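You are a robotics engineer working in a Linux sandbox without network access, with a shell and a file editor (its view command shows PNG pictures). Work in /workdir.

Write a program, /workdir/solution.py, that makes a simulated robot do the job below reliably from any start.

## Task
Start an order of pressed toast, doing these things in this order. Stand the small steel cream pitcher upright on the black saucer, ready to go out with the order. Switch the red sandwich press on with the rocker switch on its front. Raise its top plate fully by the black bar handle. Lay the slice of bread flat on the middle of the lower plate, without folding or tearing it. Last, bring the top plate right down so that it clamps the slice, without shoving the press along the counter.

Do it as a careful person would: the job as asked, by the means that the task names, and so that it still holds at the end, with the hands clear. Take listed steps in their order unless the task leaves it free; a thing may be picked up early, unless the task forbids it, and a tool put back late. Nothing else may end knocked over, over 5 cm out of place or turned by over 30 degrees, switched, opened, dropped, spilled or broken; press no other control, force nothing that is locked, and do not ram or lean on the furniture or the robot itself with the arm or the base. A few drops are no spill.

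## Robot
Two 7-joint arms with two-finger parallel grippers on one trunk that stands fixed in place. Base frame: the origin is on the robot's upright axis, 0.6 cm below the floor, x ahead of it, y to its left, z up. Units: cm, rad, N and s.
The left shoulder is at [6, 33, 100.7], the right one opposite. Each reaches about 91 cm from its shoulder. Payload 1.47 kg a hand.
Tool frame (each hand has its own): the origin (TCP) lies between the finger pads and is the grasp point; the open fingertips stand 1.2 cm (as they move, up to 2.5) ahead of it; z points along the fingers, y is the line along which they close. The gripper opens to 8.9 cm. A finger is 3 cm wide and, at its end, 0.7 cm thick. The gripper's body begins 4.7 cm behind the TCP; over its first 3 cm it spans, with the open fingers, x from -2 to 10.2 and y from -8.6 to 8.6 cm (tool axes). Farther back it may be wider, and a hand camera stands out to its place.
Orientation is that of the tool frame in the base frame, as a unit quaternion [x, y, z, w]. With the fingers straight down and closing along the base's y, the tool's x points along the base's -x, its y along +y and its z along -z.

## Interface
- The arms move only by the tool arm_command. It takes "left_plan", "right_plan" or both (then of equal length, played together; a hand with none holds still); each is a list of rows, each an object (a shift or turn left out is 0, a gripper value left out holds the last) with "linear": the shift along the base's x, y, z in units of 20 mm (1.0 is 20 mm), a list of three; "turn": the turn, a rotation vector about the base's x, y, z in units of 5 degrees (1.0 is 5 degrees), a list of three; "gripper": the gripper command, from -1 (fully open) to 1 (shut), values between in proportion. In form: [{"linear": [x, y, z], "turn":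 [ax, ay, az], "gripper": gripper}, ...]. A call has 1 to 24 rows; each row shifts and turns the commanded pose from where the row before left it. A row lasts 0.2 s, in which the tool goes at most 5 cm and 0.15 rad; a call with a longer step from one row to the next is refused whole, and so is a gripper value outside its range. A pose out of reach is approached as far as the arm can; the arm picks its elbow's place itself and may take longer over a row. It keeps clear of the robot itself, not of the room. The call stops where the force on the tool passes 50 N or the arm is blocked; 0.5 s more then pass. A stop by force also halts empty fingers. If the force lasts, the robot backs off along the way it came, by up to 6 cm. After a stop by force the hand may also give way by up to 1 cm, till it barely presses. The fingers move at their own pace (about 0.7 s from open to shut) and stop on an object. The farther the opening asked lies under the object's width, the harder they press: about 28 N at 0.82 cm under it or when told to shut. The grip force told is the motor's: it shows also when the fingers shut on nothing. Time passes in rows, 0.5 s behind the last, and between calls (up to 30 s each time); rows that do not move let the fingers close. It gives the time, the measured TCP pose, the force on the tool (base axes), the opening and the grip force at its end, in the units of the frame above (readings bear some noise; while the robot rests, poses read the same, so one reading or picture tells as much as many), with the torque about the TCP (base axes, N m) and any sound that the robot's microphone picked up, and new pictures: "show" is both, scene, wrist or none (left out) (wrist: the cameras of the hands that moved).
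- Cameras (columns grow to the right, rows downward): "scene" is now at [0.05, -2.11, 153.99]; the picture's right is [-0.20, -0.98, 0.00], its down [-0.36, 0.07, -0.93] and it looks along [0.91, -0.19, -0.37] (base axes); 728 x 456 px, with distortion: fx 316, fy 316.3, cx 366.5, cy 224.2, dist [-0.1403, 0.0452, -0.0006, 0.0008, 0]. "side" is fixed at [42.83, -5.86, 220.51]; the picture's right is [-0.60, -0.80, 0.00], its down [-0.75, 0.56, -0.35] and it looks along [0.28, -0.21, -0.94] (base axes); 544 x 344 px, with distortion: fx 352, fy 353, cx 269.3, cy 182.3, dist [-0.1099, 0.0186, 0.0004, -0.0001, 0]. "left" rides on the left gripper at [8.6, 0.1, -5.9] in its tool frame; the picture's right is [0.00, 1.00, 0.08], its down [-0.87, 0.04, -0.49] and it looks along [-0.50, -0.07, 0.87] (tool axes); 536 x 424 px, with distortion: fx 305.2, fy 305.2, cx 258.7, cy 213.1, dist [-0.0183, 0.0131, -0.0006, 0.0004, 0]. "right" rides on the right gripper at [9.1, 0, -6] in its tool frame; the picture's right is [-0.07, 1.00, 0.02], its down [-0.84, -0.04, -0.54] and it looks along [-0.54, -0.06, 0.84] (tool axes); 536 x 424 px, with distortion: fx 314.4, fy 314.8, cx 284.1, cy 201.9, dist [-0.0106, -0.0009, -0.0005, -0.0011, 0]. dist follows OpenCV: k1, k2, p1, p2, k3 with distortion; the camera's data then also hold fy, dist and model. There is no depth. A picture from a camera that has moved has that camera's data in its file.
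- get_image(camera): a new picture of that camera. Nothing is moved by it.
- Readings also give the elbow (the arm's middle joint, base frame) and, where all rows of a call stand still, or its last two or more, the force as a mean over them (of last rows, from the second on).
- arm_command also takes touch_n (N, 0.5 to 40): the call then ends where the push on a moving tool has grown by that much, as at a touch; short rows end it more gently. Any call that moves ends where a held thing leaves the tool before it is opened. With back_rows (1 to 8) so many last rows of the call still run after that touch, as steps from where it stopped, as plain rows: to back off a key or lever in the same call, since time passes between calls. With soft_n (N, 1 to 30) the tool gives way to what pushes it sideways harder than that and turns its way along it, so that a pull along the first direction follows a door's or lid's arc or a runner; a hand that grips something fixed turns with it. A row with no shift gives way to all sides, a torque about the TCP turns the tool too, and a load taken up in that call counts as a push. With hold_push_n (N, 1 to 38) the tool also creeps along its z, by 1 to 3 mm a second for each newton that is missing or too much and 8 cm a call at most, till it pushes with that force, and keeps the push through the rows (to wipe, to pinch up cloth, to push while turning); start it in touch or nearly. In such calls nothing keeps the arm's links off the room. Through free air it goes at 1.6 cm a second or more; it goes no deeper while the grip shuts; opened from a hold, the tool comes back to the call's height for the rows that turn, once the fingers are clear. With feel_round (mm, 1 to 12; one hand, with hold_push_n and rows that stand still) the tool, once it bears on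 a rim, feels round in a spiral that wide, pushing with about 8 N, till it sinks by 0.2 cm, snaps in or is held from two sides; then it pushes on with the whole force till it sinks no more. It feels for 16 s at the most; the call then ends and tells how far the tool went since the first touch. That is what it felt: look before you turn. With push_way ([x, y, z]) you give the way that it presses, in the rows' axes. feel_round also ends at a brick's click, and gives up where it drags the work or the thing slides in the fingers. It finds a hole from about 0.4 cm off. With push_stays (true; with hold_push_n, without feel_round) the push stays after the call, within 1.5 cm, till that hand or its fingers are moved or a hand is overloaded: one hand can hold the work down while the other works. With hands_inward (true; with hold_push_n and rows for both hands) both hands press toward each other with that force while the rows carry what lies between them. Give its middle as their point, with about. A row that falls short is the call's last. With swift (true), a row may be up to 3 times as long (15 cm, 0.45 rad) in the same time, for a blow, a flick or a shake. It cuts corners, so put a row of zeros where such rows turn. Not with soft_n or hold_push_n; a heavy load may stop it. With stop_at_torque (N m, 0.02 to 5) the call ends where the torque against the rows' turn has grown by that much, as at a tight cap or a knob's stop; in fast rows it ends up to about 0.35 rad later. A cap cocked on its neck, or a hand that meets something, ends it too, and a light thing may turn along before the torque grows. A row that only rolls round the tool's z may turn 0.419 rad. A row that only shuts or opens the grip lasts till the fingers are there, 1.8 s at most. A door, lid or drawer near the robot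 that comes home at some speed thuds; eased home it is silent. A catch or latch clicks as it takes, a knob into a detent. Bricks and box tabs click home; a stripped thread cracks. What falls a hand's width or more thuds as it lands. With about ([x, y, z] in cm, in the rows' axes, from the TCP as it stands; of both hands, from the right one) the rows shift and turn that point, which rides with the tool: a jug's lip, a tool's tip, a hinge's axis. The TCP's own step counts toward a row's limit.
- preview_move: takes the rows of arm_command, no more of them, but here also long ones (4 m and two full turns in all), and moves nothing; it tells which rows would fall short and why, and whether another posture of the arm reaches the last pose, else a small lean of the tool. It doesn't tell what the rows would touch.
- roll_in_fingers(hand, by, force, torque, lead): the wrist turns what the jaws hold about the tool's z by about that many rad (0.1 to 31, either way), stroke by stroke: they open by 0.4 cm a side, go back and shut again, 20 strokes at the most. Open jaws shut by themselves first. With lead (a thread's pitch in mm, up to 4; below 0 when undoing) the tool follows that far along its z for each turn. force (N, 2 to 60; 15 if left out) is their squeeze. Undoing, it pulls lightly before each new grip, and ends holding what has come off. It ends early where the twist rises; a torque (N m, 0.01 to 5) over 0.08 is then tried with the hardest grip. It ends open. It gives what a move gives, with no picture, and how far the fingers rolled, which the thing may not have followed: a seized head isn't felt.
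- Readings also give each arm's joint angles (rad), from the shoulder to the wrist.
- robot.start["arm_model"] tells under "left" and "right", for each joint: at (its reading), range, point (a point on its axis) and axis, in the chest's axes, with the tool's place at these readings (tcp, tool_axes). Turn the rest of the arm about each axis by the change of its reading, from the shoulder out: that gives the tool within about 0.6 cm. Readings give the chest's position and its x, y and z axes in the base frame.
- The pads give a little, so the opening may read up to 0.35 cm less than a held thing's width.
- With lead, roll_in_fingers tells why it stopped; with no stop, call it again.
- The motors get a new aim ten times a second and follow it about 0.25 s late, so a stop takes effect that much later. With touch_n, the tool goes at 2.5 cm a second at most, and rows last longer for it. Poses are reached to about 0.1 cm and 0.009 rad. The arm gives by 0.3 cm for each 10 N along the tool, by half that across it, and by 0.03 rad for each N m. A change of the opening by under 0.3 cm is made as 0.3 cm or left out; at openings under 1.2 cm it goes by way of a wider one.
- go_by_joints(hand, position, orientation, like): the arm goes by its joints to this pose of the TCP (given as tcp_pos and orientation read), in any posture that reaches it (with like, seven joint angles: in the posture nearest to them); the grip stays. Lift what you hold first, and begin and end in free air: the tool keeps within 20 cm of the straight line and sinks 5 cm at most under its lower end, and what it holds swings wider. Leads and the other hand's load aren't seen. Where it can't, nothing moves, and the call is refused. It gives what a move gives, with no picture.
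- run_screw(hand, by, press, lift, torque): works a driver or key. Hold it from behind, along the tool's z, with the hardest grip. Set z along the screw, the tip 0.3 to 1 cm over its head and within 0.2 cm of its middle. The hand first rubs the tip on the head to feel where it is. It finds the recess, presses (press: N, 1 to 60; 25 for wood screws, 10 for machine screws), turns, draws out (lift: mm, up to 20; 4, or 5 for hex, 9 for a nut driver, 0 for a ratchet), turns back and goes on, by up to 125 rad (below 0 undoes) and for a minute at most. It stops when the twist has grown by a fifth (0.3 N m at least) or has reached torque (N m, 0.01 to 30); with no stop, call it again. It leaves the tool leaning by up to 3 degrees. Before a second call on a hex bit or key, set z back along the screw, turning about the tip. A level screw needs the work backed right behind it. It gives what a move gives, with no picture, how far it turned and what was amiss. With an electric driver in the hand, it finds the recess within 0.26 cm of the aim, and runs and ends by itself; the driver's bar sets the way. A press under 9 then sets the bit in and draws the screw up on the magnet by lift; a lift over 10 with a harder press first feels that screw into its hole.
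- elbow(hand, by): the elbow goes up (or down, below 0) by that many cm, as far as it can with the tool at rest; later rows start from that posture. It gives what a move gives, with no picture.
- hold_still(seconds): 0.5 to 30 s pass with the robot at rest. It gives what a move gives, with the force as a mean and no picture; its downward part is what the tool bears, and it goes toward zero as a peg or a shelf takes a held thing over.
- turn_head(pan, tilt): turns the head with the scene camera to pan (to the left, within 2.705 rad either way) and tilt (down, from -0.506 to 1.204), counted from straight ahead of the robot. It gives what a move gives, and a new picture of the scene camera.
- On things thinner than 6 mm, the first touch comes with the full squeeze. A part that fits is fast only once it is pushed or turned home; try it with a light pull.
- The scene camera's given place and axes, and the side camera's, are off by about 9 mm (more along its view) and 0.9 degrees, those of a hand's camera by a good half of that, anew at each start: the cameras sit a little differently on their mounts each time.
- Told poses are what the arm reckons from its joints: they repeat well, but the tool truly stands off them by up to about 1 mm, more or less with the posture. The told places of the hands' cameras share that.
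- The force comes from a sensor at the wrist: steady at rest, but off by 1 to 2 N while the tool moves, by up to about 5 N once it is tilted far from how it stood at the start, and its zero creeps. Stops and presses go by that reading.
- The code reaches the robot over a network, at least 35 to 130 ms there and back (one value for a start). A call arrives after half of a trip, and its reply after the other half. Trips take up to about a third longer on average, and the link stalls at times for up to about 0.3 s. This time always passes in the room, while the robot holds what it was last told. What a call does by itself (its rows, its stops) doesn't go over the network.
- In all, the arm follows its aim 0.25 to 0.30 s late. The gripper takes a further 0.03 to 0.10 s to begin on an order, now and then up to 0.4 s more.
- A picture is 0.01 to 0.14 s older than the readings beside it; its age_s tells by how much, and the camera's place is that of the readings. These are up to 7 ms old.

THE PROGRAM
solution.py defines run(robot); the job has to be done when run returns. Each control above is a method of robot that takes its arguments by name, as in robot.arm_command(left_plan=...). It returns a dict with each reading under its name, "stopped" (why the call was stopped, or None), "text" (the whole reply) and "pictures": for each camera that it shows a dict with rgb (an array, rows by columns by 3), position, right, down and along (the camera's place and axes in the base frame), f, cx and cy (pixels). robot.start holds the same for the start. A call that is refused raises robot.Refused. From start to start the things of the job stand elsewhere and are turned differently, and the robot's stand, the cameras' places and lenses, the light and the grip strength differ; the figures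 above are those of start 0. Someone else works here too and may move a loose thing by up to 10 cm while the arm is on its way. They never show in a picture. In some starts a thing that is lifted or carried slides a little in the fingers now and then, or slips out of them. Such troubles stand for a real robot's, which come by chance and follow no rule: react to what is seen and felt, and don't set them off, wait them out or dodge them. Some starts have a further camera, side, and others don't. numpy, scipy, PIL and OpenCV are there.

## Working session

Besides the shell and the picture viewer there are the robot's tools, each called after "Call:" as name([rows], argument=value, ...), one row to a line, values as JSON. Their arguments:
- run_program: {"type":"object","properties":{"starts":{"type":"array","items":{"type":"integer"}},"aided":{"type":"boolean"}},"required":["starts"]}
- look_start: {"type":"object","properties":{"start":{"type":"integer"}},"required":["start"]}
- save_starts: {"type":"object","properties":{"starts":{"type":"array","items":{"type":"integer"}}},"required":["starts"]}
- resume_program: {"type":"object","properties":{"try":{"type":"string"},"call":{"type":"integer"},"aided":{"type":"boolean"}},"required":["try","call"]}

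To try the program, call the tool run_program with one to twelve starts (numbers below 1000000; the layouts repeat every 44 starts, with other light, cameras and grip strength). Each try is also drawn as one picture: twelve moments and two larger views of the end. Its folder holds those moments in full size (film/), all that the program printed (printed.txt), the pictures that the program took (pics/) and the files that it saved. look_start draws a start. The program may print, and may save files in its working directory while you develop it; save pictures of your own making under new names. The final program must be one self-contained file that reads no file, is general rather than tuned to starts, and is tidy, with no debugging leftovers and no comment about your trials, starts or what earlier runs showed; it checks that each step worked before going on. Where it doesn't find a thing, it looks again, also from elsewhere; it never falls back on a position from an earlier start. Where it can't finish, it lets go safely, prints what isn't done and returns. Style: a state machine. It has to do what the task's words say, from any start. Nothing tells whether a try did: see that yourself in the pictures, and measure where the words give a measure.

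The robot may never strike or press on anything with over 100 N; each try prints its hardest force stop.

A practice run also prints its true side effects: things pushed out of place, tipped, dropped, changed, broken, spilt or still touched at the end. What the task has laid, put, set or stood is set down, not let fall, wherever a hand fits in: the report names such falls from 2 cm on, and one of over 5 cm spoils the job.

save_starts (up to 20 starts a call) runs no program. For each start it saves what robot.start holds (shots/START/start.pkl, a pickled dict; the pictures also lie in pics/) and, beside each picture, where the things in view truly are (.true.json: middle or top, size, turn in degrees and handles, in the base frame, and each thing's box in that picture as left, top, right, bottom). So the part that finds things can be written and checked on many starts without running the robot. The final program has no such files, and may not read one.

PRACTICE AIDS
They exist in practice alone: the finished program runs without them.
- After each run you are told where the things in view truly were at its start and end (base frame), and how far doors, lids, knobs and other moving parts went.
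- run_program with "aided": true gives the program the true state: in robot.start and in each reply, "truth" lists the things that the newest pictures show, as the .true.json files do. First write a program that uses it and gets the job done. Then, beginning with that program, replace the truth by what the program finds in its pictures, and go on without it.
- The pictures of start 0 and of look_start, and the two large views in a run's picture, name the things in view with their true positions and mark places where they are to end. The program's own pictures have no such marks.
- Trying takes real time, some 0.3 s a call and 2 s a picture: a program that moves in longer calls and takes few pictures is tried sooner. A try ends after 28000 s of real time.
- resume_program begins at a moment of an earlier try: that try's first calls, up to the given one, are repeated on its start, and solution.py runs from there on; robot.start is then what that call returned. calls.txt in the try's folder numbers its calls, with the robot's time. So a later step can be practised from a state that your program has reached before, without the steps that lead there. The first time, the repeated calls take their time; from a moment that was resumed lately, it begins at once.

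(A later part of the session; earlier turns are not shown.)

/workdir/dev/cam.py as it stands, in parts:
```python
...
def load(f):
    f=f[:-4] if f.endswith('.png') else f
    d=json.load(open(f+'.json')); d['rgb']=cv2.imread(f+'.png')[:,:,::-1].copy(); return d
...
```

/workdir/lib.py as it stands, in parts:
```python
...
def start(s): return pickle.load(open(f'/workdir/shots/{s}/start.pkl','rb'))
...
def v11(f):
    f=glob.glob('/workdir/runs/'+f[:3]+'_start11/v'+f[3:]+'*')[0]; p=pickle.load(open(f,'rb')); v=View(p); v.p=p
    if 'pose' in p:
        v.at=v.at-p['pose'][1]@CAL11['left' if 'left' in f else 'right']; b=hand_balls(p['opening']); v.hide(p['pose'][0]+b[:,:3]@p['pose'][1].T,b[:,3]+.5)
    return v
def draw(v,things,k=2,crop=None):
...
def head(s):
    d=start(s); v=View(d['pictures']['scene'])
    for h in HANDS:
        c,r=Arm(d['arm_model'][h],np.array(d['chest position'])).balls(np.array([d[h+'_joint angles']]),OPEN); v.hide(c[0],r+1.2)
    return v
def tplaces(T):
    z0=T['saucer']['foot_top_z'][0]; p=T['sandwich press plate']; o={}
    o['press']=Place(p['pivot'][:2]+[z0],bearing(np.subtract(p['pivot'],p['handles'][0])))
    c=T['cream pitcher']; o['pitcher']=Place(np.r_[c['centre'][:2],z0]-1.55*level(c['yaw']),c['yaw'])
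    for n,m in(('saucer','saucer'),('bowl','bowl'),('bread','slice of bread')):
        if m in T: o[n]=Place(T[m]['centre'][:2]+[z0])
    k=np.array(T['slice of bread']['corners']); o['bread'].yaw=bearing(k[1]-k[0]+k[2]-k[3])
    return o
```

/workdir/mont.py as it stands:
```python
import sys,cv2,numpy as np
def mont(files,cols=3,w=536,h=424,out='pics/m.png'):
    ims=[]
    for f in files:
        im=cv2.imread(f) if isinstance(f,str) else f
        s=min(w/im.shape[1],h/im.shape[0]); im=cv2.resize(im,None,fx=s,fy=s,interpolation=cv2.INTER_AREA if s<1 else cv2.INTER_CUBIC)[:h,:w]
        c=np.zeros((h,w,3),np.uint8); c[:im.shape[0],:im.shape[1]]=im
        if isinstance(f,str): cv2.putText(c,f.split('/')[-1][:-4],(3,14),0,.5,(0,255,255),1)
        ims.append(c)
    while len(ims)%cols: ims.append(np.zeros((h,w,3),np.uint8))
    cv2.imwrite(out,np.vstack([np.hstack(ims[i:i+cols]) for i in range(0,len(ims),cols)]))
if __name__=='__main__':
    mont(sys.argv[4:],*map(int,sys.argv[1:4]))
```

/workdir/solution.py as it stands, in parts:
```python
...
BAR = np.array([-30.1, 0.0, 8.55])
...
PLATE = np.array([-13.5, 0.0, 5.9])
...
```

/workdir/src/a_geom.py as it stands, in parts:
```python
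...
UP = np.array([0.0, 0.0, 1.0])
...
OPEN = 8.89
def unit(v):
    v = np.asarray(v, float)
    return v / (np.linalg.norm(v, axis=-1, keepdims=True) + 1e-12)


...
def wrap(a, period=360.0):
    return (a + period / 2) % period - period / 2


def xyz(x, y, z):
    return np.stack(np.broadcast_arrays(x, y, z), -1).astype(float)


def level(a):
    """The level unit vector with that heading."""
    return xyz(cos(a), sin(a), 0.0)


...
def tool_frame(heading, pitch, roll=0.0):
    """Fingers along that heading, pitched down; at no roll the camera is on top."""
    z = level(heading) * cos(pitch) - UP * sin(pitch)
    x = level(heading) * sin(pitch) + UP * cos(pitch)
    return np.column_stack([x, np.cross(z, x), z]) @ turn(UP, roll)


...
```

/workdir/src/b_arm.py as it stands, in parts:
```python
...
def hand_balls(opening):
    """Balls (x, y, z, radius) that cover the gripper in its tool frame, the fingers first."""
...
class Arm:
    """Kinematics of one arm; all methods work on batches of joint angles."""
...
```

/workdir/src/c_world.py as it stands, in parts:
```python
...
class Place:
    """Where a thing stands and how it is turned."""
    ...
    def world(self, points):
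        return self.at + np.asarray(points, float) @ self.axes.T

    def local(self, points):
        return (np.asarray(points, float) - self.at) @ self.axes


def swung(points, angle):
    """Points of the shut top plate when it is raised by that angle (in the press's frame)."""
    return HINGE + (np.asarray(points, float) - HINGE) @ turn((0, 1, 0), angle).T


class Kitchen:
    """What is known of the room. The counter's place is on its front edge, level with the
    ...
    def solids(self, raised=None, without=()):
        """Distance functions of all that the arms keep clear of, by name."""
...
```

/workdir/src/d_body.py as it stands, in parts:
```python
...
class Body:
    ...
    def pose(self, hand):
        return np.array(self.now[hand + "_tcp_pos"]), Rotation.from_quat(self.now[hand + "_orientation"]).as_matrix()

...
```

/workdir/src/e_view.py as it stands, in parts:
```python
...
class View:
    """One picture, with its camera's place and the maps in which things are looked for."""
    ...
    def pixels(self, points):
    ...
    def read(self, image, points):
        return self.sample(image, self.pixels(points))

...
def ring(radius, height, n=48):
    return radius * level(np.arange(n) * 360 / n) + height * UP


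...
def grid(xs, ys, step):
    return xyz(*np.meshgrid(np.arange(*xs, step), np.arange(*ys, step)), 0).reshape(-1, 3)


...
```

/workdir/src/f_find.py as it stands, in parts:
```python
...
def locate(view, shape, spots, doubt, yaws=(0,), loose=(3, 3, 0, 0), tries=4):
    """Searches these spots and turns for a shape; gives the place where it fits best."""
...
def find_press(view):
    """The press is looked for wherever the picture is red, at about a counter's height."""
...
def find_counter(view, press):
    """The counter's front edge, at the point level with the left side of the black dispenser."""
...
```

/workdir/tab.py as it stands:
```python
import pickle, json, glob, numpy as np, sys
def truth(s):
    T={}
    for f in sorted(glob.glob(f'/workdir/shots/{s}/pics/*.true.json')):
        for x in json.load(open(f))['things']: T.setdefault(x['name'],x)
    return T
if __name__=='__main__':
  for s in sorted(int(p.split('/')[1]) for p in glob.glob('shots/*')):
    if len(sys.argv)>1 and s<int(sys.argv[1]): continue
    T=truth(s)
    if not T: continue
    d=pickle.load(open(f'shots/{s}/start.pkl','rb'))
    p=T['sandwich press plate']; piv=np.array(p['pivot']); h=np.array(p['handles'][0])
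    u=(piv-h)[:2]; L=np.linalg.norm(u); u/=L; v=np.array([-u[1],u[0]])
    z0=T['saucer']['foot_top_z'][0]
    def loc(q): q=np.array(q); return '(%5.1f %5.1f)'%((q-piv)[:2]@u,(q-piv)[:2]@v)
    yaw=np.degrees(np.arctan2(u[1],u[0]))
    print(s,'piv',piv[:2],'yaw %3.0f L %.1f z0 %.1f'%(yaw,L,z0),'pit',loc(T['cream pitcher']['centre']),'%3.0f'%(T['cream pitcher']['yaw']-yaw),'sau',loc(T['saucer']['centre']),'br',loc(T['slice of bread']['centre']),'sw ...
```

```bash
cd /workdir && export OMP_NUM_THREADS=1 OPENBLAS_NUM_THREADS=1 && cat > t2.py <<'E'
from lib import *
KK=pickle.load(open('kitchens.pkl','rb'))
ims=[]
for s in KK:
    K=Kitchen()
    for n,(at,yaw) in KK[s].items(): setattr(K,n,Place(at,yaw))
    S=K.solids(); p=K.pitcher.at+6.5*UP; C=K.counter
    print(s,'pit',C.local(p)[:2].round(),'ear %4.0f'%wrap(K.pitcher.yaw-C.yaw),'kettle',C.local(K.kettle.at)[:2].round(),'sauc',C.local(K.saucer.at)[:2].round(),'d: kettle %.1f press %.1f'%(S['kettle'](p),S['top plate'](p)),'sh',[round(np.linalg.norm(p-(6,y,100.7))) for y in(33,-33)], 'press',C.local(K.press.at)[:2].round(),round(wrap(K.press.yaw-C.yaw)),'bar', [round(np.linalg.norm(K.press.world(swung(BAR,100))-(6,y,100.7))) for y in(33,-33)])
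    if s in (0,5,6,9,14,16):
        d=start(s)
        for cam in('scene','side'):
            if cam in d['pictures']:
                v=View(d['pictures'][cam]); ims.append(draw(v,[K.kettle.world(ring(16.6,1)),K.pitcher.world(ring(3.2,9))],3,40))
mont(ims,4,380,300)
E
python3 t2.py; grep -E "START|^pitch" /tmp/dry.txt | cut -c1-70
```

```text
0 pit [25. 46.] ear   78 kettle [41. 63.] sauc [12. 67.] d: kettle 7.0 press 9.0 sh [89, 78] press [30. 22.] -3 bar [117, 93]
2 pit [28. 54.] ear   93 kettle [45. 77.] sauc [ 7. 70.] d: kettle 11.9 press 10.4 sh [77, 86] press [34. 25.] -17 bar [103, 89]
3 pit [28. 42.] ear   89 kettle [45. 63.] sauc [12. 65.] d: kettle 10.6 press 7.0 sh [73, 78] press [32. 21.] 16 bar [96, 86]
4 pit [25. 46.] ear  104 kettle [44. 69.] sauc [ 9. 67.] d: kettle 14.3 press 5.8 sh [98, 62] press [28. 25.] 11 bar [117, 71]
5 pit [28. 49.] ear  103 kettle [45. 65.] sauc [15. 73.] d: kettle 6.9 press 8.4 sh [96, 62] press [33. 26.] 3 bar [117, 71]
6 pit [27. 37.] ear   87 kettle [45. 48.] sauc [16. 58.] d: kettle 5.0 press 9.3 sh [54, 71] press [34. 13.] 2 bar [82, 77]
7 pit [27. 40.] ear   79 kettle [44. 60.] sauc [ 8. 61.] d: kettle 10.0 press 7.5 sh [70, 82] press [31. 18.] 16 bar [90, 85]
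8 pit [25. 46.] ear  101 kettle [43. 69.] sauc [11. 69.] d: kettle 12.4 press 5.4 sh [99, 62] press [29. 26.] 16 bar [117, 71]
9 pit [28. 37.] ear   81 kettle [47. 52.] sauc [16. 59.] d: kettle 6.9 press 6.7 sh [95, 53] press [32. 16.] 9 bar [115, 64]
10 pit [29. 38.] ear  102 kettle [43. 61.] sauc [12. 62.] d: kettle 10.2 press 4.6 sh [74, 79] press [33. 19.] 17 bar [95, 87]
11 pit [27. 50.] ear   83 kettle [45. 68.] sauc [14. 71.] d: kettle 9.2 press 11.4 sh [66, 78] press [34. 24.] -4 bar [93, 82]
12 pit [24. 47.] ear  104 kettle [43. 62.] sauc [12. 72.] d: kettle 8.3 press 9.8 sh [63, 70] press [30. 21.] -7 bar [93, 79]
13 pit [28. 40.] ear   89 kettle [43. 60.] sauc [ 9. 63.] d: kettle 8.7 press 9.4 sh [77, 86] press [32. 15.] -11 bar [100, 89]
14 pit [29. 41.] ear  105 kettle [46. 57.] sauc [ 8. 64.] d: kettle 6.8 press 8.5 sh [74, 79] press [34. 17.] 1 bar [99, 88]
15 pit [28. 42.] ear   91 kettle [45. 64.] sauc [17. 59.] d: kettle 11.4 press 6.1 sh [97, 55] press [35. 22.] 8 bar [119, 68]
16 pit [28. 41.] ear   81 kettle [45. 57.] sauc [15. 62.] d: kettle 6.9 press 6.0 sh [75, 86] press [32. 20.] 12 bar [96, 93]
17 pit [23. 46.] ear   99 kettle [42. 64.] sauc [ 8. 68.] d: kettle 10.4 press 7.2 sh [68, 84] press [28. 24.] 10 bar [88, 86]
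18 pit [27. 44.] ear  105 kettle [42. 65.] sauc [14. 62.] d: kettle 9.4 press 6.3 sh [101, 58] press [32. 23.] 13 bar [119, 68]
19 pit [26. 51.] ear   71 kettle [46. 74.] sauc [ 9. 69.] d: kettle 14.0 press 6.5 sh [60, 93] press [34. 30.] 5 bar [88, 110]
START 0 counter yaw 3 robot [-56.  64.]
pitch TROUBLE no hand has a clear way
START 2 counter yaw -5 robot [-50.  36.]
pitch left 2.32 (-50, 50, 7.2) [-0.23  0.72  0.66  1.1   0.06  0.89 -0
START 3 counter yaw 2 robot [-46.  40.]
pitch left 3.68 (-50, 50, 7.2) [-0.25  0.5   0.72  1.5   0.01  0.63 -0
START 4 counter yaw -39 robot [-55.  38.]
pitch right 1.49 (90, 80, 7.2) [-0.46  0.46  0.32  1.15  0.01  1.46 -1
START 5 counter yaw -38 robot [-50.  40.]
pitch TROUBLE no hand has a clear way
START 6 counter yaw 4 robot [-31.  25.]
pitch TROUBLE no hand has a clear way
START 7 counter yaw -5 robot [-45.  20.]
pitch left 6.01 (-50, 50, 7.2) [-0.63  0.54  1.01  1.53  0.03  0.77 -0
START 8 counter yaw -43 robot [-55.  33.]
pitch right 2.54 (90, 70, 7.2) [-0.89  0.45  0.77  1.32 -0.02  1.3  -1
START 9 counter yaw -44 robot [-46.  31.]
pitch TROUBLE no hand has a clear way
START 10 counter yaw 4 robot [-45.  38.]
pitch left 9.4 (-40, 60, 6.5) [ 0.33  0.5   0.02  1.28  0.18  0.86 -0.
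START 11 counter yaw -3 robot [-41.  34.]
pitch left 3.07 (70, 50, 7.2) [ 0.89  0.95 -0.91  0.67  0.01  1.66  1.
START 12 counter yaw 7 robot [-40.  48.]
pitch left 4.18 (-40, 50, 7.2) [ 0.9   0.02 -0.49  2.04  0.29  0.4  -0
START 13 counter yaw -2 robot [-51.  26.]
pitch left 8.05 (-40, 50, 7.2) [-0.2   0.63  0.6   1.28  0.    0.7  -0
START 14 counter yaw 4 robot [-46.  39.]
pitch TROUBLE no hand has a clear way
START 15 counter yaw -42 robot [-48.  39.]
pitch right 2.4 (90, 70, 7.2) [-0.24  0.12 -0.22  1.67  0.38  1.27 -1.
START 16 counter yaw 6 robot [-51.  35.]
pitch TROUBLE no hand has a clear way
START 17 counter yaw -7 robot [-47.  18.]
pitch left 2.83 (-50, 50, 7.2) [-0.71  0.53  1.    1.51  0.11  0.85 -0
START 18 counter yaw -48 robot [-52.  33.]
pitch right 5.14 (-30, 50, 7.2) [-1.98 -0.6   1.62  1.83 -0.02  0.93  
START 19 counter yaw 41 robot [-48.  65.]
pitch left 1.56 (90, 80, 7.2) [ 0.27  0.79 -0.78  0.67  0.38  1.9   2.
```

View /workdir/pics/m.png

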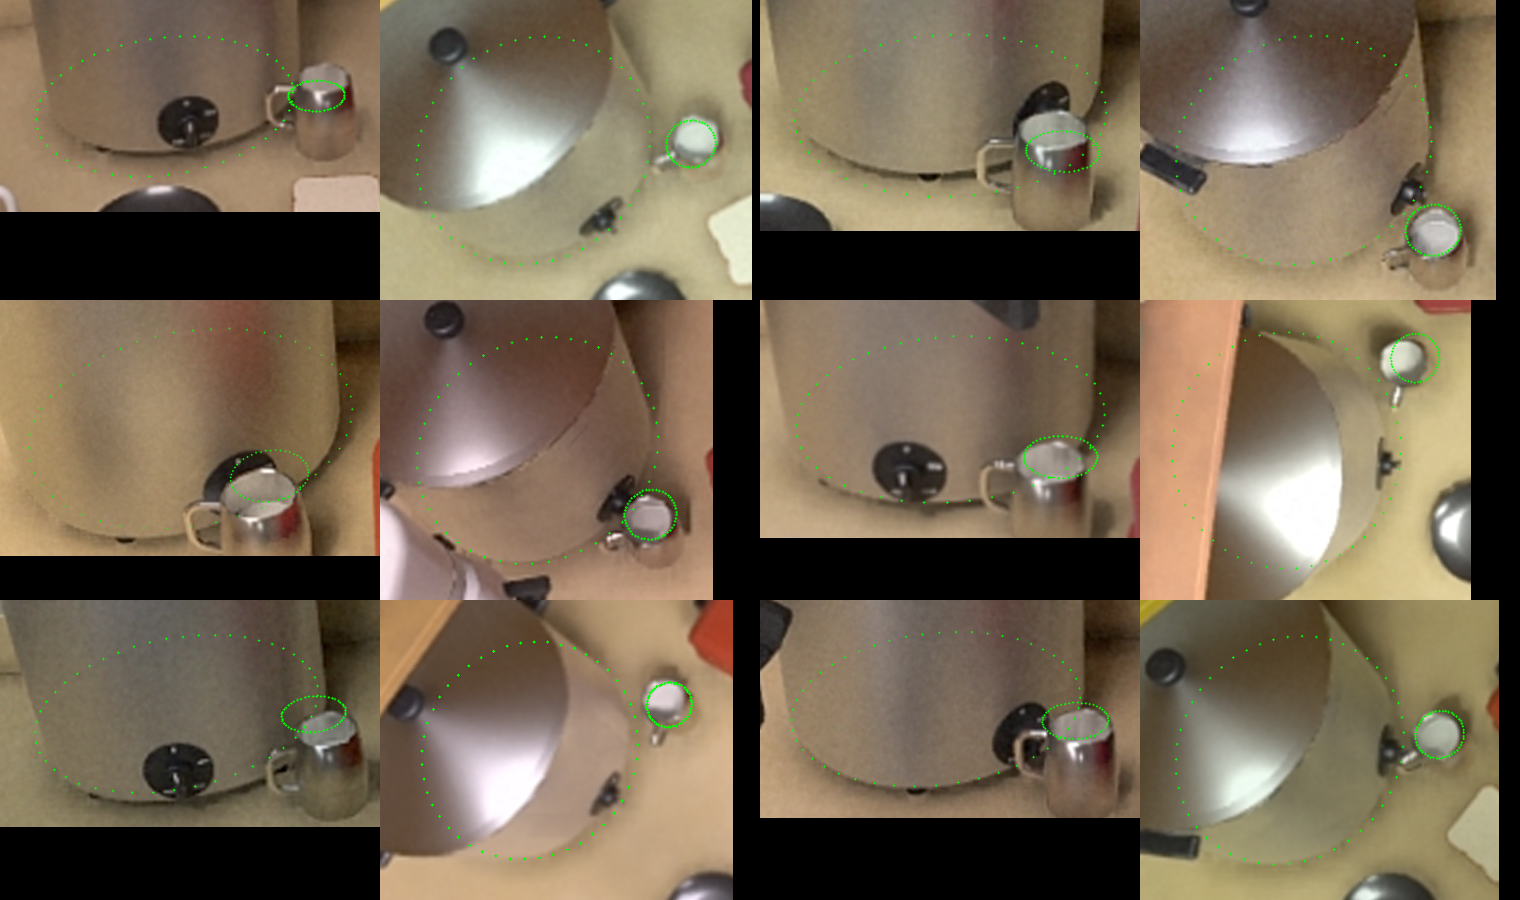

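```bash
cd /workdir && export OMP_NUM_THREADS=1 OPENBLAS_NUM_THREADS=1 && cat > t3.py <<'E'
from lib import *
KK=pickle.load(open('kitchens.pkl','rb'))
for s in map(int,sys.argv[1:]):
    K=Kitchen()
    for n,(at,yaw) in KK[s].items(): setattr(K,n,Place(at,yaw))
    S=K.solids(); C=K.counter; B=hand_balls(OPEN); print('start',s)
    print('     '+''.join('%7d'%a for a in range(-70,91,10)))
    for h in (8.4,):
      for pitch in (20,30,40,50,60,70,80,90):
        row=''
        for a in range(-70,91,10):
            R=tool_frame(C.yaw+a,pitch); g={}
            for back in (0,6*UP-3*R[:,2]):
                c=K.pitcher.at+h*UP+back+B[:,:3]@R.T
                for n,f in S.items(): g[n]=min(g.get(n,99),(f(c)-B[:,3])[24*(n=='pitcher'):].min()+(n=='pitcher'))
            n=min(g,key=g.get); row+='%5.1f%s'%(g[n],{'kettle':'k ','kettle dial':'d ','kettle handles':'h ','top plate':'P ','ear':'e ','pitcher':'p '}.get(n,n[:2]))
        print('%4d '%pitch+row)
E
python3 t3.py 0 6 16 9
```

```text
start 0
         -70    -60    -50    -40    -30    -20    -10      0     10     20     30     40     50     60     70     80     90
  20  -4.2k  -2.8k  -1.4k  -0.6e  -0.3e  -0.4e  -0.6e  -0.5e  -1.2P  -1.9P  -2.2P  -3.0P  -3.5P  -3.9P  -3.9P  -3.9P  -3.9P 
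  30  -4.1k  -2.8k  -1.5k  -0.2e  -0.4e  -0.3e  -0.8e  -0.5e  -0.8P  -1.1P  -1.2P  -1.4P  -2.6P  -2.8P  -2.8P  -2.8P  -2.8P 
  40  -4.1h  -2.9h  -1.7k  -0.4k  -0.5e  -0.3e  -0.5e  -0.4e   0.1P  -0.1P  -0.1P  -0.2P  -0.7P  -1.4P  -1.9P  -2.0P  -2.0P 
  50  -4.5h  -3.1h  -1.9k  -0.9h  -0.5e  -0.5e  -0.4e  -0.3e  -0.0e  -0.0h  -0.1h  -0.1h  -0.1h  -0.1P  -0.3P  -0.4P  -0.4P 
  60  -4.4h  -3.2h  -2.6h  -1.6h  -1.1h  -1.1h  -1.1h  -1.6h  -1.9h  -2.2h  -2.4h  -2.5h  -2.5h  -2.4h  -2.2h  -2.0h  -1.6h 
  70  -4.0h  -3.4h  -2.8h  -2.1h  -1.9h  -1.9h  -2.2h  -3.0h  -3.7h  -4.3h  -4.7h  -4.9h  -4.9h  -4.7h  -4.3h  -3.8h  -3.1h 
  80  -3.5h  -3.5h  -3.0h  -2.5h  -2.3h  -2.3h  -2.9h  -4.1h  -5.2h  -6.1h  -6.1h  -6.1h  -6.1h  -6.1h  -6.1h  -5.3h  -4.2h 
  90  -2.5h  -2.7h  -2.9h  -2.9h  -2.7h  -2.5h  -3.4h  -4.6h  -4.6h  -4.6h  -4.6h  -5.0k  -5.1k  -4.6k  -4.6h  -4.6h  -4.6h 
start 6
         -70    -60    -50    -40    -30    -20    -10      0     10     20     30     40     50     60     70     80     90
  20  -4.0k  -2.5k  -1.3k  -0.4k  -0.6e  -0.4e  -0.4e  -0.7e  -0.5P  -1.3P  -1.8P  -2.3P  -3.3P  -3.6P  -3.9P  -3.9P  -3.9P 
  30  -4.1k  -2.7k  -1.4k  -0.4k  -0.2k  -0.6e  -0.4e  -0.6e  -0.4e  -0.8P  -1.1P  -1.2P  -1.8P  -2.8P  -2.8P  -2.8P  -2.8P 
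  40  -4.2k  -3.0k  -1.7k  -0.9h  -0.6h  -0.7e  -0.4e  -0.4e  -0.3e  -0.1h  -0.1h  -0.1h  -0.5P  -0.8P  -1.4P  -1.7P  -1.8P 
  50  -4.3k  -3.3k  -2.0k  -1.8h  -1.9h  -1.9h  -2.0h  -2.0h  -2.1h  -2.1h  -2.1h  -2.1h  -2.1h  -2.0h  -2.0h  -1.9h  -1.9h 
  60  -4.6h  -3.5k  -2.7h  -2.4h  -2.9h  -3.4h  -3.8h  -4.1h  -4.3h  -4.3h  -4.3h  -4.3h  -4.3h  -4.1h  -3.8h  -3.4h  -3.0h 
  70  -4.7h  -4.0h  -3.5h  -2.9h  -3.7h  -4.5h  -5.0h  -5.0h  -5.0h  -5.0h  -5.0h  -5.0h  -5.0h  -5.0h  -5.0h  -4.6h  -3.8h 
  80  -4.7h  -4.3h  -4.0h  -3.8h  -4.2h  -5.4h  -6.1h  -6.1h  -6.1h  -6.1h  -6.1h  -6.1h  -6.1h  -6.1h  -6.1h  -5.6h  -4.3h 
  90  -4.4h  -4.3h  -4.4h  -4.5h  -4.4h  -4.6h  -4.6h  -5.0k  -6.1k  -6.9k  -7.1k  -6.9k  -6.2k  -5.1k  -4.6h  -4.6h  -4.6h 
start 16
         -70    -60    -50    -40    -30    -20    -10      0     10     20     30     40     50     60     70     80     90
  20  -4.3k  -2.9k  -1.5k  -0.5e  -0.1e  -0.7e  -0.5e  -1.4P  -2.3P  -2.8P  -3.1P  -3.9P  -3.9P  -3.9P  -3.9P  -4.4P  -4.4P 
  30  -4.2k  -2.9k  -1.6k  -0.2k  -0.2e  -0.5e  -0.6e  -1.2P  -2.1P  -2.4P  -2.4P  -2.1P  -2.8P  -3.6P  -4.0P  -4.0P  -4.0P 
  40  -4.1h  -3.0h  -1.8k  -0.5k  -0.3e  -0.4e  -0.7e  -1.2P  -1.6P  -1.6P  -1.6P  -1.1P  -2.2P  -2.3P  -2.3P  -2.3P  -2.3P 
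  50  -4.6h  -3.2h  -1.9k  -1.0h  -0.3e  -0.3e  -0.5e  -0.8P  -1.0P  -1.0P  -1.0P  -0.1P  -0.6P  -0.7P  -0.7P  -0.7P  -0.7P 
  60  -4.5h  -3.3h  -2.7h  -1.7h  -1.1h  -1.1h  -1.2h  -1.6h  -2.0h  -2.3h  -2.5h  -2.6h  -2.6h  -2.5h  -2.3h  -2.0h  -1.7h 
  70  -4.1h  -3.5h  -2.9h  -2.2h  -1.9h  -1.9h  -2.2h  -3.0h  -3.7h  -4.3h  -4.7h  -5.0h  -5.0h  -4.8h  -4.4h  -3.8h  -3.1h 
  80  -3.5h  -3.5h  -3.1h  -2.5h  -2.3h  -2.3h  -2.9h  -4.2h  -5.2h  -6.1h  -6.1h  -6.1h  -6.1h  -6.1h  -6.1h  -5.4h  -4.3h 
  90  -2.5h  -2.8h  -3.0h  -3.0h  -2.8h  -2.5h  -3.4h  -4.6h  -4.6h  -4.6h  -4.6k  -5.1k  -5.1k  -4.7k  -4.6h  -4.6h  -4.6h 
start 9
         -70    -60    -50    -40    -30    -20    -10      0     10     20     30     40     50     60     70     80     90
  20  -3.3k  -2.1k  -0.5k  -0.5e  -0.1e  -0.6e  -0.5e  -1.0P  -2.3P  -2.3P  -2.6P  -3.4P  -3.9P  -3.9P  -3.9P  -3.9P  -4.1P 
  30  -3.3k  -2.1k  -0.7k  -0.2e  -0.2e  -0.5e  -0.6e  -0.8P  -1.5P  -2.1P  -2.4P  -2.3P  -2.8P  -3.0P  -3.9P  -4.0P  -4.0P 
  40  -3.6h  -2.2k  -1.0k   0.1d  -0.3e  -0.4e  -0.7e  -0.7P  -1.3P  -1.6P  -1.6P  -1.6P  -1.7P  -2.3P  -2.3P  -2.3P  -2.3P 
  50  -3.7h  -2.3k  -1.4h  -0.3h  -0.3e  -0.3e  -0.4e  -0.5e  -0.9P  -1.0P  -1.0P  -0.8P  -0.4P  -0.7P  -0.7P  -0.7P  -0.7P 
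  60  -3.7h  -2.7h  -2.1h  -1.1h  -1.1h  -1.1h  -1.5h  -1.9h  -2.2h  -2.5h  -2.6h  -2.6h  -2.6h  -2.4h  -2.2h  -1.9h  -1.5h 
  70  -3.6h  -3.1h  -2.5h  -1.9h  -1.9h  -1.9h  -2.8h  -3.5h  -4.2h  -4.6h  -4.9h  -5.0h  -4.9h  -4.6h  -4.1h  -3.4h  -2.7h 
  80  -3.5h  -3.3h  -2.7h  -2.3h  -2.3h  -2.5h  -3.8h  -4.9h  -5.9h  -6.1h  -6.1h  -6.1h  -6.1h  -6.1h  -5.8h  -4.8h  -3.6h 
  90  -2.7h  -2.9h  -3.0h  -2.9h  -2.7h  -2.9h  -4.5h  -4.6h  -4.6h  -4.6h  -5.0k  -5.2k  -4.9k  -4.6h  -4.6h  -4.6h  -4.3h 
```

```bash
cd /workdir && export OMP_NUM_THREADS=1 OPENBLAS_NUM_THREADS=1 && cat > t4.py <<'E'
from lib import *
ims=[]
T=tplaces(truth(11))
for f in sorted(glob.glob('runs/00[2-4]*/v*.pkl')):
    tag=f[5:8]+f.split('/v')[-1][:2]
    v=v11(tag)
    if 'pose' not in v.p: continue
    tr=v.p.get('truth'); 
    if isinstance(tr,list): tr={x['name']:x for x in tr}
    if not tr or 'cream pitcher' not in tr: continue
    t=tr['cream pitcher']; P=Place(np.r_[t['centre'][:2],t['foot_top_z'][0]]-1.55*level(t['yaw']),t['yaw'])
    u=v.pixels(P.at+5*UP)
    if 30<u[0]<500 and 30<u[1]<400 and np.linalg.norm(P.at-v.at)<38:
        print(tag,P.local(v.at).round()); im=draw(v,[P.world(ring(3.2,9,16)),P.world([(6.9,0,z) for z in range(0,10)])],4,70); cv2.putText(im,tag,(3,24),0,1,(0,255,255),2); ims.append(im)
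print(t)
mont(ims[:8],4,400,400)
E
python3 t4.py
```

```text
Traceback (most recent call last):
  File "/workdir/t4.py", line 15, in <module>
    print(t)
          ^
NameError: name 't' is not defined. Did you mean: 'T'?
```

View /workdir/pics/m.png

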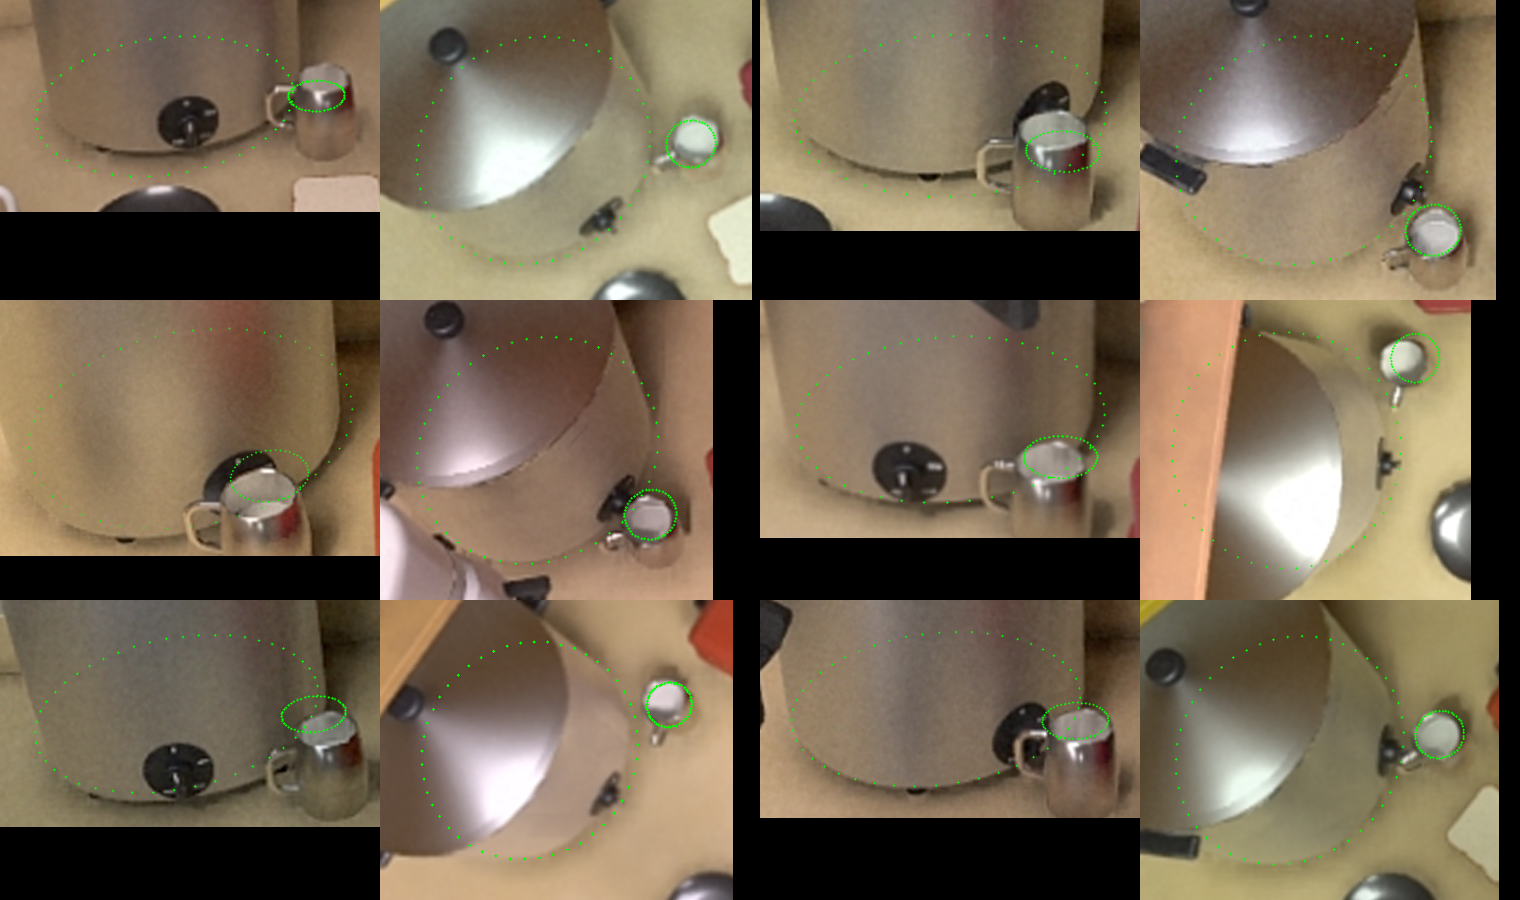

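```bash
cd /workdir && export OMP_NUM_THREADS=1 OPENBLAS_NUM_THREADS=1 && cat > t4.py <<'E'
from lib import *
ims=[]
P=tplaces(truth(11))['pitcher']
for f in sorted(glob.glob('runs/00[2-4]*/v*.pkl')):
    tag=f[5:8]+f.split('/v')[-1][:2]
    v=v11(tag)
    if 'pose' not in v.p: continue
    u=v.pixels(P.at+5*UP)
    if 30<u[0]<500 and 30<u[1]<400 and np.linalg.norm(P.at-v.at)<40:
        print(tag,P.local(v.at).round(),end=';'); im=draw(v,[P.world(ring(3.2,9,16)),P.world([(6.9,0,z) for z in range(0,10)])],4,70); cv2.putText(im,tag,(3,24),0,1,(0,255,255),2); ims.append(im)
print(truth(11)['cream pitcher'])
mont(ims[:8],4,400,400)
E
python3 t4.py
```

```text
{'name': 'cream pitcher', 'centre': [69.0, 14.6, 96.4], 'size': [10.7, 7.6, 9.0], 'yaw': 80.0, 'tilt': 0, 'foot_top_z': [91.9, 100.9], 'handles': [[69.8, 19.4, 97.1]], 'box': [103, 273, 168, 338]}Traceback (most recent call last):
  File "/workdir/t4.py", line 12, in <module>
    mont(ims[:8],4,400,400)
    ~~~~^^^^^^^^^^^^^^^^^^^
  File "/workdir/mont.py", line 11, in mont
    cv2.imwrite(out,np.vstack([np.hstack(ims[i:i+cols]) for i in range(0,len(ims),cols)]))
                    ~~~~~~~~~^^^^^^^^^^^^^^^^^^^^^^^^^^^^^^^^^^^^^^^^^^^^^^^^^^^^^^^^^^^^
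    return _nx.concatenate(arrs, 0, dtype=dtype, casting=casting)
           ~~~~~~~~~~~~~~~^^^^^^^^^^^^^^^^^^^^^^^^^^^^^^^^^^^^^^^
ValueError: need at least one array to concatenate
```

View /workdir/pics/m.png

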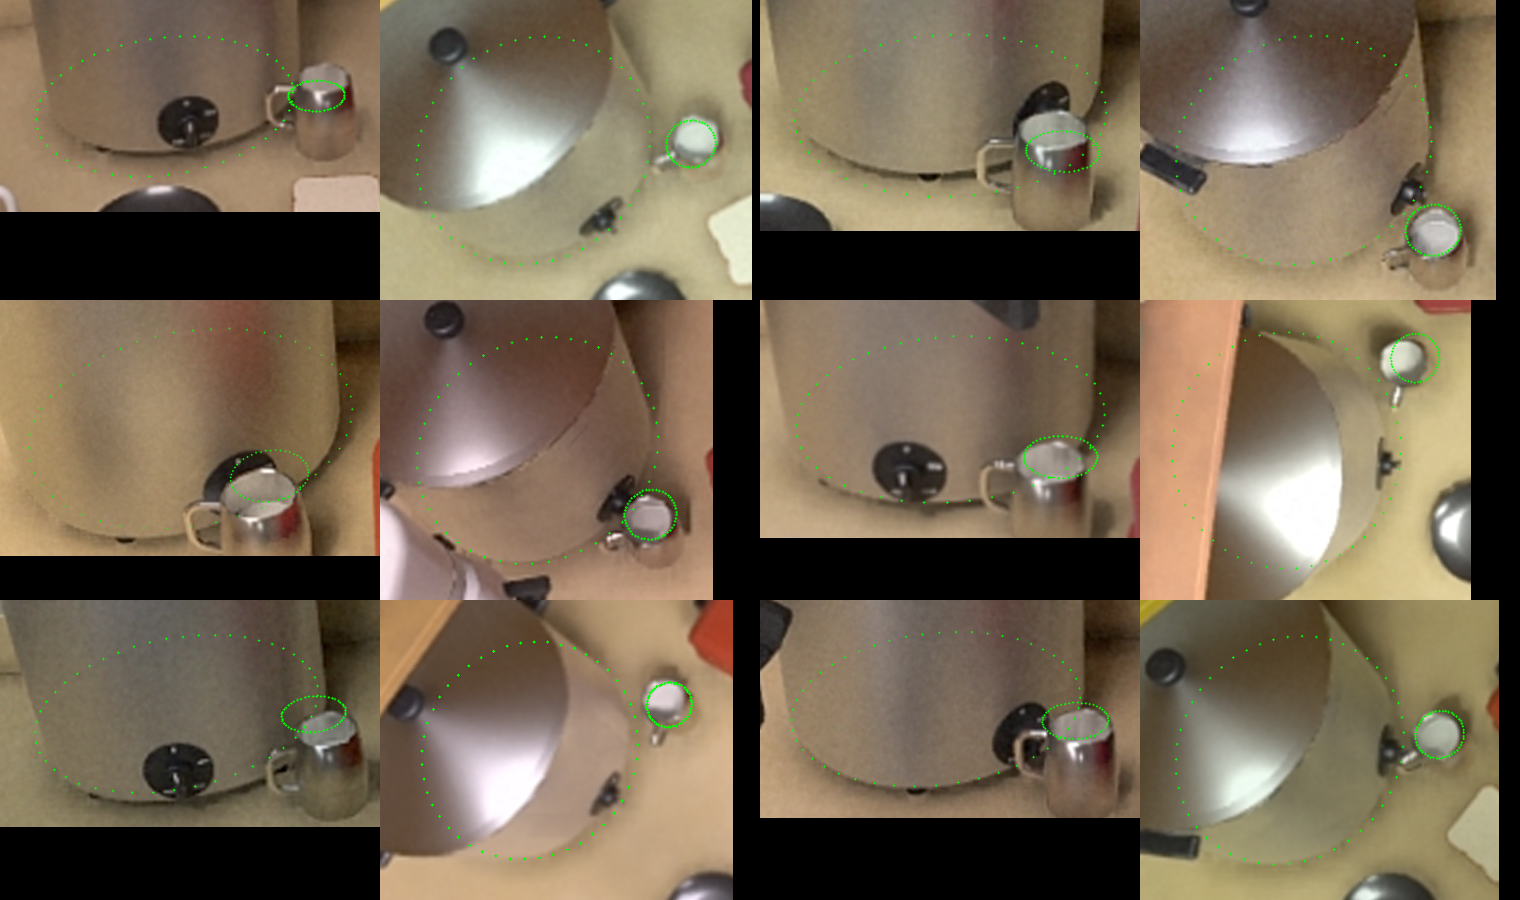

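```bash
cd /workdir && export OMP_NUM_THREADS=1 OPENBLAS_NUM_THREADS=1 && for d in runs/*; do echo $d $(ls $d | grep '^v' | wc -l); done; sed -i 's/00\[2-4\]/00[2-6]/; s/<40:/<45:/' t4.py; python3 t4.py
```

```text
runs/002_start11 0
runs/003_start11 0
runs/004_start11 0
runs/005_start11 15
runs/006_start11 8
runs/007_start11 6
runs/008_start11 0
runs/009_start11 2
runs/010_start11 3
00501 [-1.  7. 28.];00502 [-1.  7. 28.];00503 [ 5. 17. 23.];00504 [-0.  0. 24.];00505 [ 1. -1. 18.];{'name': 'cream pitcher', 'centre': [69.0, 14.6, 96.4], 'size': [10.7, 7.6, 9.0], 'yaw': 80.0, 'tilt': 0, 'foot_top_z': [91.9, 100.9], 'handles': [[69.8, 19.4, 97.1]], 'box': [103, 273, 168, 338]}
```

View /workdir/pics/m.png

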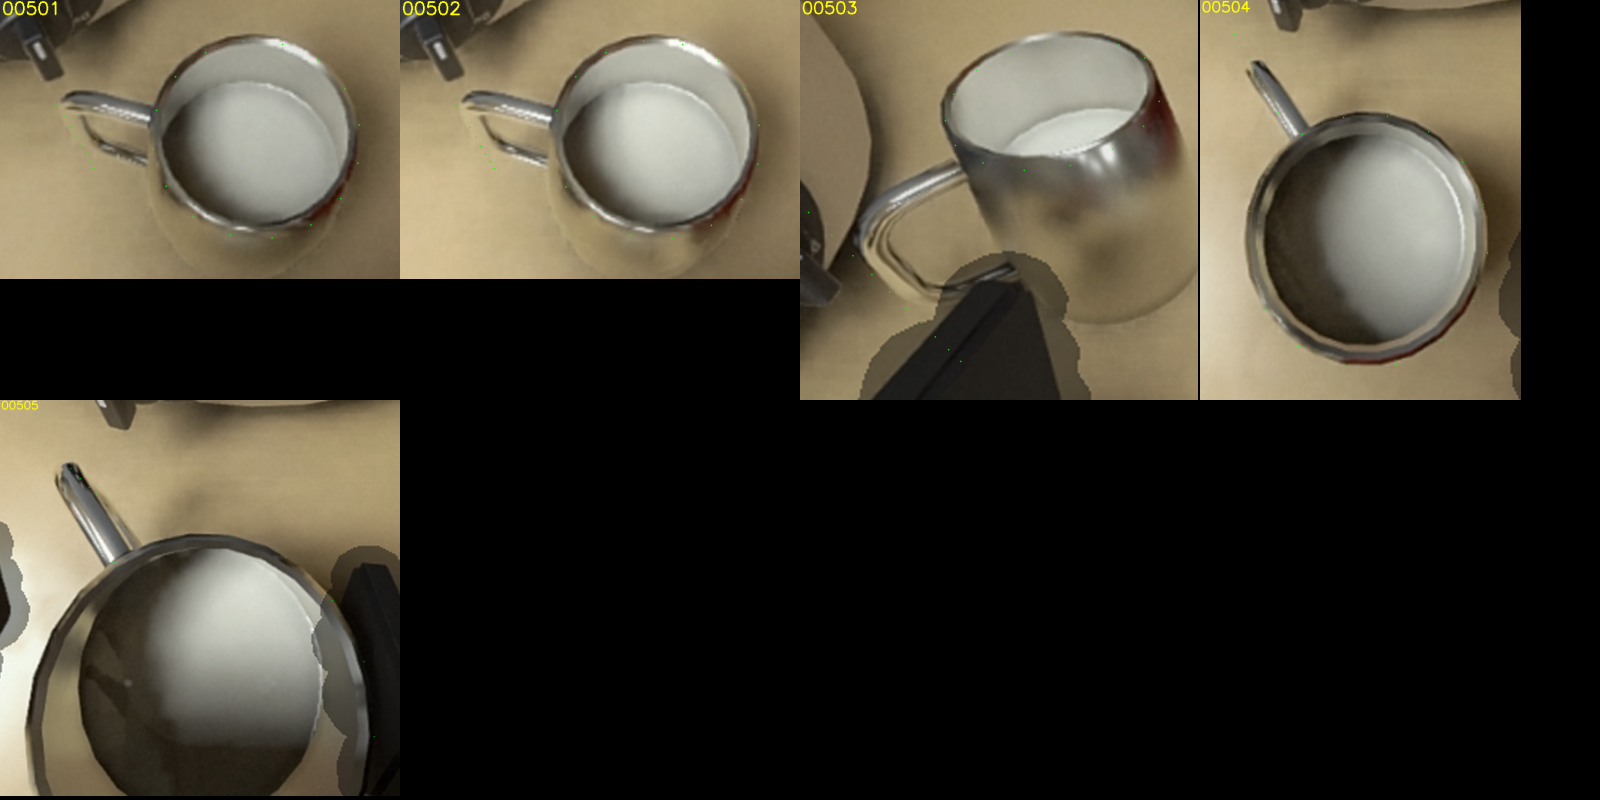

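```bash
cd /workdir && export OMP_NUM_THREADS=1 OPENBLAS_NUM_THREADS=1 && cat > t5.py <<'E'
from lib import *
from scipy.optimize import minimize
d=start(0); A=Arm(d['arm_model']['right'],np.array(d['chest position'])); print(A.limits.T, A.points)
for q3 in (0.3,0.4,0.48,0.6):
    best=[]
    for q5 in np.arange(-1,1.2,.02):
        q=np.array([[0,1.0,0,q3,0,q5,0]]); p,R=A.pose(q); tip=p[0]+2.0*R[0][:,2]; best.append((np.linalg.norm(tip-A.shoulder),q5,np.degrees(np.arcsin(unit(tip-A.shoulder)[2])-np.arcsin(R[0][2,2]))))
    print(q3,np.array(max(best)))
KK=pickle.load(open('kitchens.pkl','rb'))
for s in KK:
    P=Place(*KK[s]['press']); print(s,[np.linalg.norm(P.world(swung(BAR+xyz(0,np.arange(-7,8),0),a))[:,None]-[(6,33,100.7),(6,-33,100.7)],axis=-1).min().round(1).item() for a in(100,90)],end='; ')
print(truth(0)['sandwich press plate'])
ims=[]
for s in KK:
    v=head(s); P=find_press(v); C=find_counter(v,P); y=C.local(P.world(PLATE))[1]
    Kt=locate(v,kettle_shape,C.world(grid((30,52),(y+20,y+70),1.5)),1.2)
    hs=C.yaw+180+np.arange(-60,61,2)
    sh=v.read(v.dark,Kt.at+(KETTLE_RADIUS+.3)*level(hs)[:,None]+np.arange(3,7.1,.5)[:,None]*UP)
    m=ndimage.uniform_filter1d(np.nan_to_num(sh-np.nanmedian(sh)).mean(1),7); yaw=hs[m.argmax()]; Kt=Place(Kt.at,yaw)
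    print(s,round(wrap(yaw-C.yaw-180)),m.max().round(2),end='; ')
    ims.append(draw(v,[Kt.world(ring(16.6,1)),Kt.world([(17,0,z) for z in(3,4,5,6,7)]),Kt.world([(x,y,26.5) for x in range(-5,6) for y in(-20,20)])],2,20))
mont(ims,5,320,270)
E
python3 t5.py
```

```text
[[-3.05 -2.02 -3.05 -0.05 -3.05 -1.66 -3.05]
 [ 3.05  2.06  3.05  3.16  3.05  3.11  3.05]] [[  6.01 -33.   100.7 ]
 [  6.01 -33.   100.7 ]
 [  6.01 -32.99 130.  ]
 [ 11.26 -33.   130.  ]
 [  3.51 -33.   164.25]
 [  3.51 -33.   164.25]
 [ -4.08 -32.99 173.95]]
0.3 [92.54  0.1  15.87]
0.4 [92.62  0.06 16.1 ]
0.48 [92.57  0.02 15.97]
0.6 [92.3  -0.04 15.77]
0 [93.2, 88.5]; 2 [85.6, 81.4]; 3 [85.4, 80.8]; 4 [70.9, 66.4]; 5 [70.4, 65.9]; 6 [75.4, 70.9]; 7 [84.3, 79.6]; 8 [70.7, 66.3]; 9 [63.9, 59.6]; 10 [86.9, 82.2]; 11 [79.8, 75.4]; 12 [78.3, 73.7]; 13 [86.2, 81.8]; 14 [87.3, 82.7]; 15 [68.0, 63.5]; 16 [92.0, 88.4]; 17 [84.1, 79.6]; 18 [67.8, 63.3]; 19 [83.5, 80.2]; {'name': 'sandwich press plate', 'centre': [74.3, -38.0, 101.3], 'handles': [[58.2, -37.9, 100.6]], 'moves': 'turns', 'axis': [0.01, 1.0, 0.0], 'pivot': [88.3, -38.1, 99.2], 'now': -0.0, 'shut_open': [0.0, 100.0]}
0 2 1.08; 2 -54 0.84; 3 -10 1.19; 4 -4 1.11; 5 38 0.5; 6 24 0.4; 7 -52 0.79; 8 -44 0.93; 9 2 1.12; 10 -40 1.08; 11 30 1.13; 12 -14 1.2; 13 6 1.0; 14 2 1.09; 15 -22 1.22; 16 36 0.89; 17 -14 1.19; 18 -10 1.1; 19 -60 0.84; 
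```

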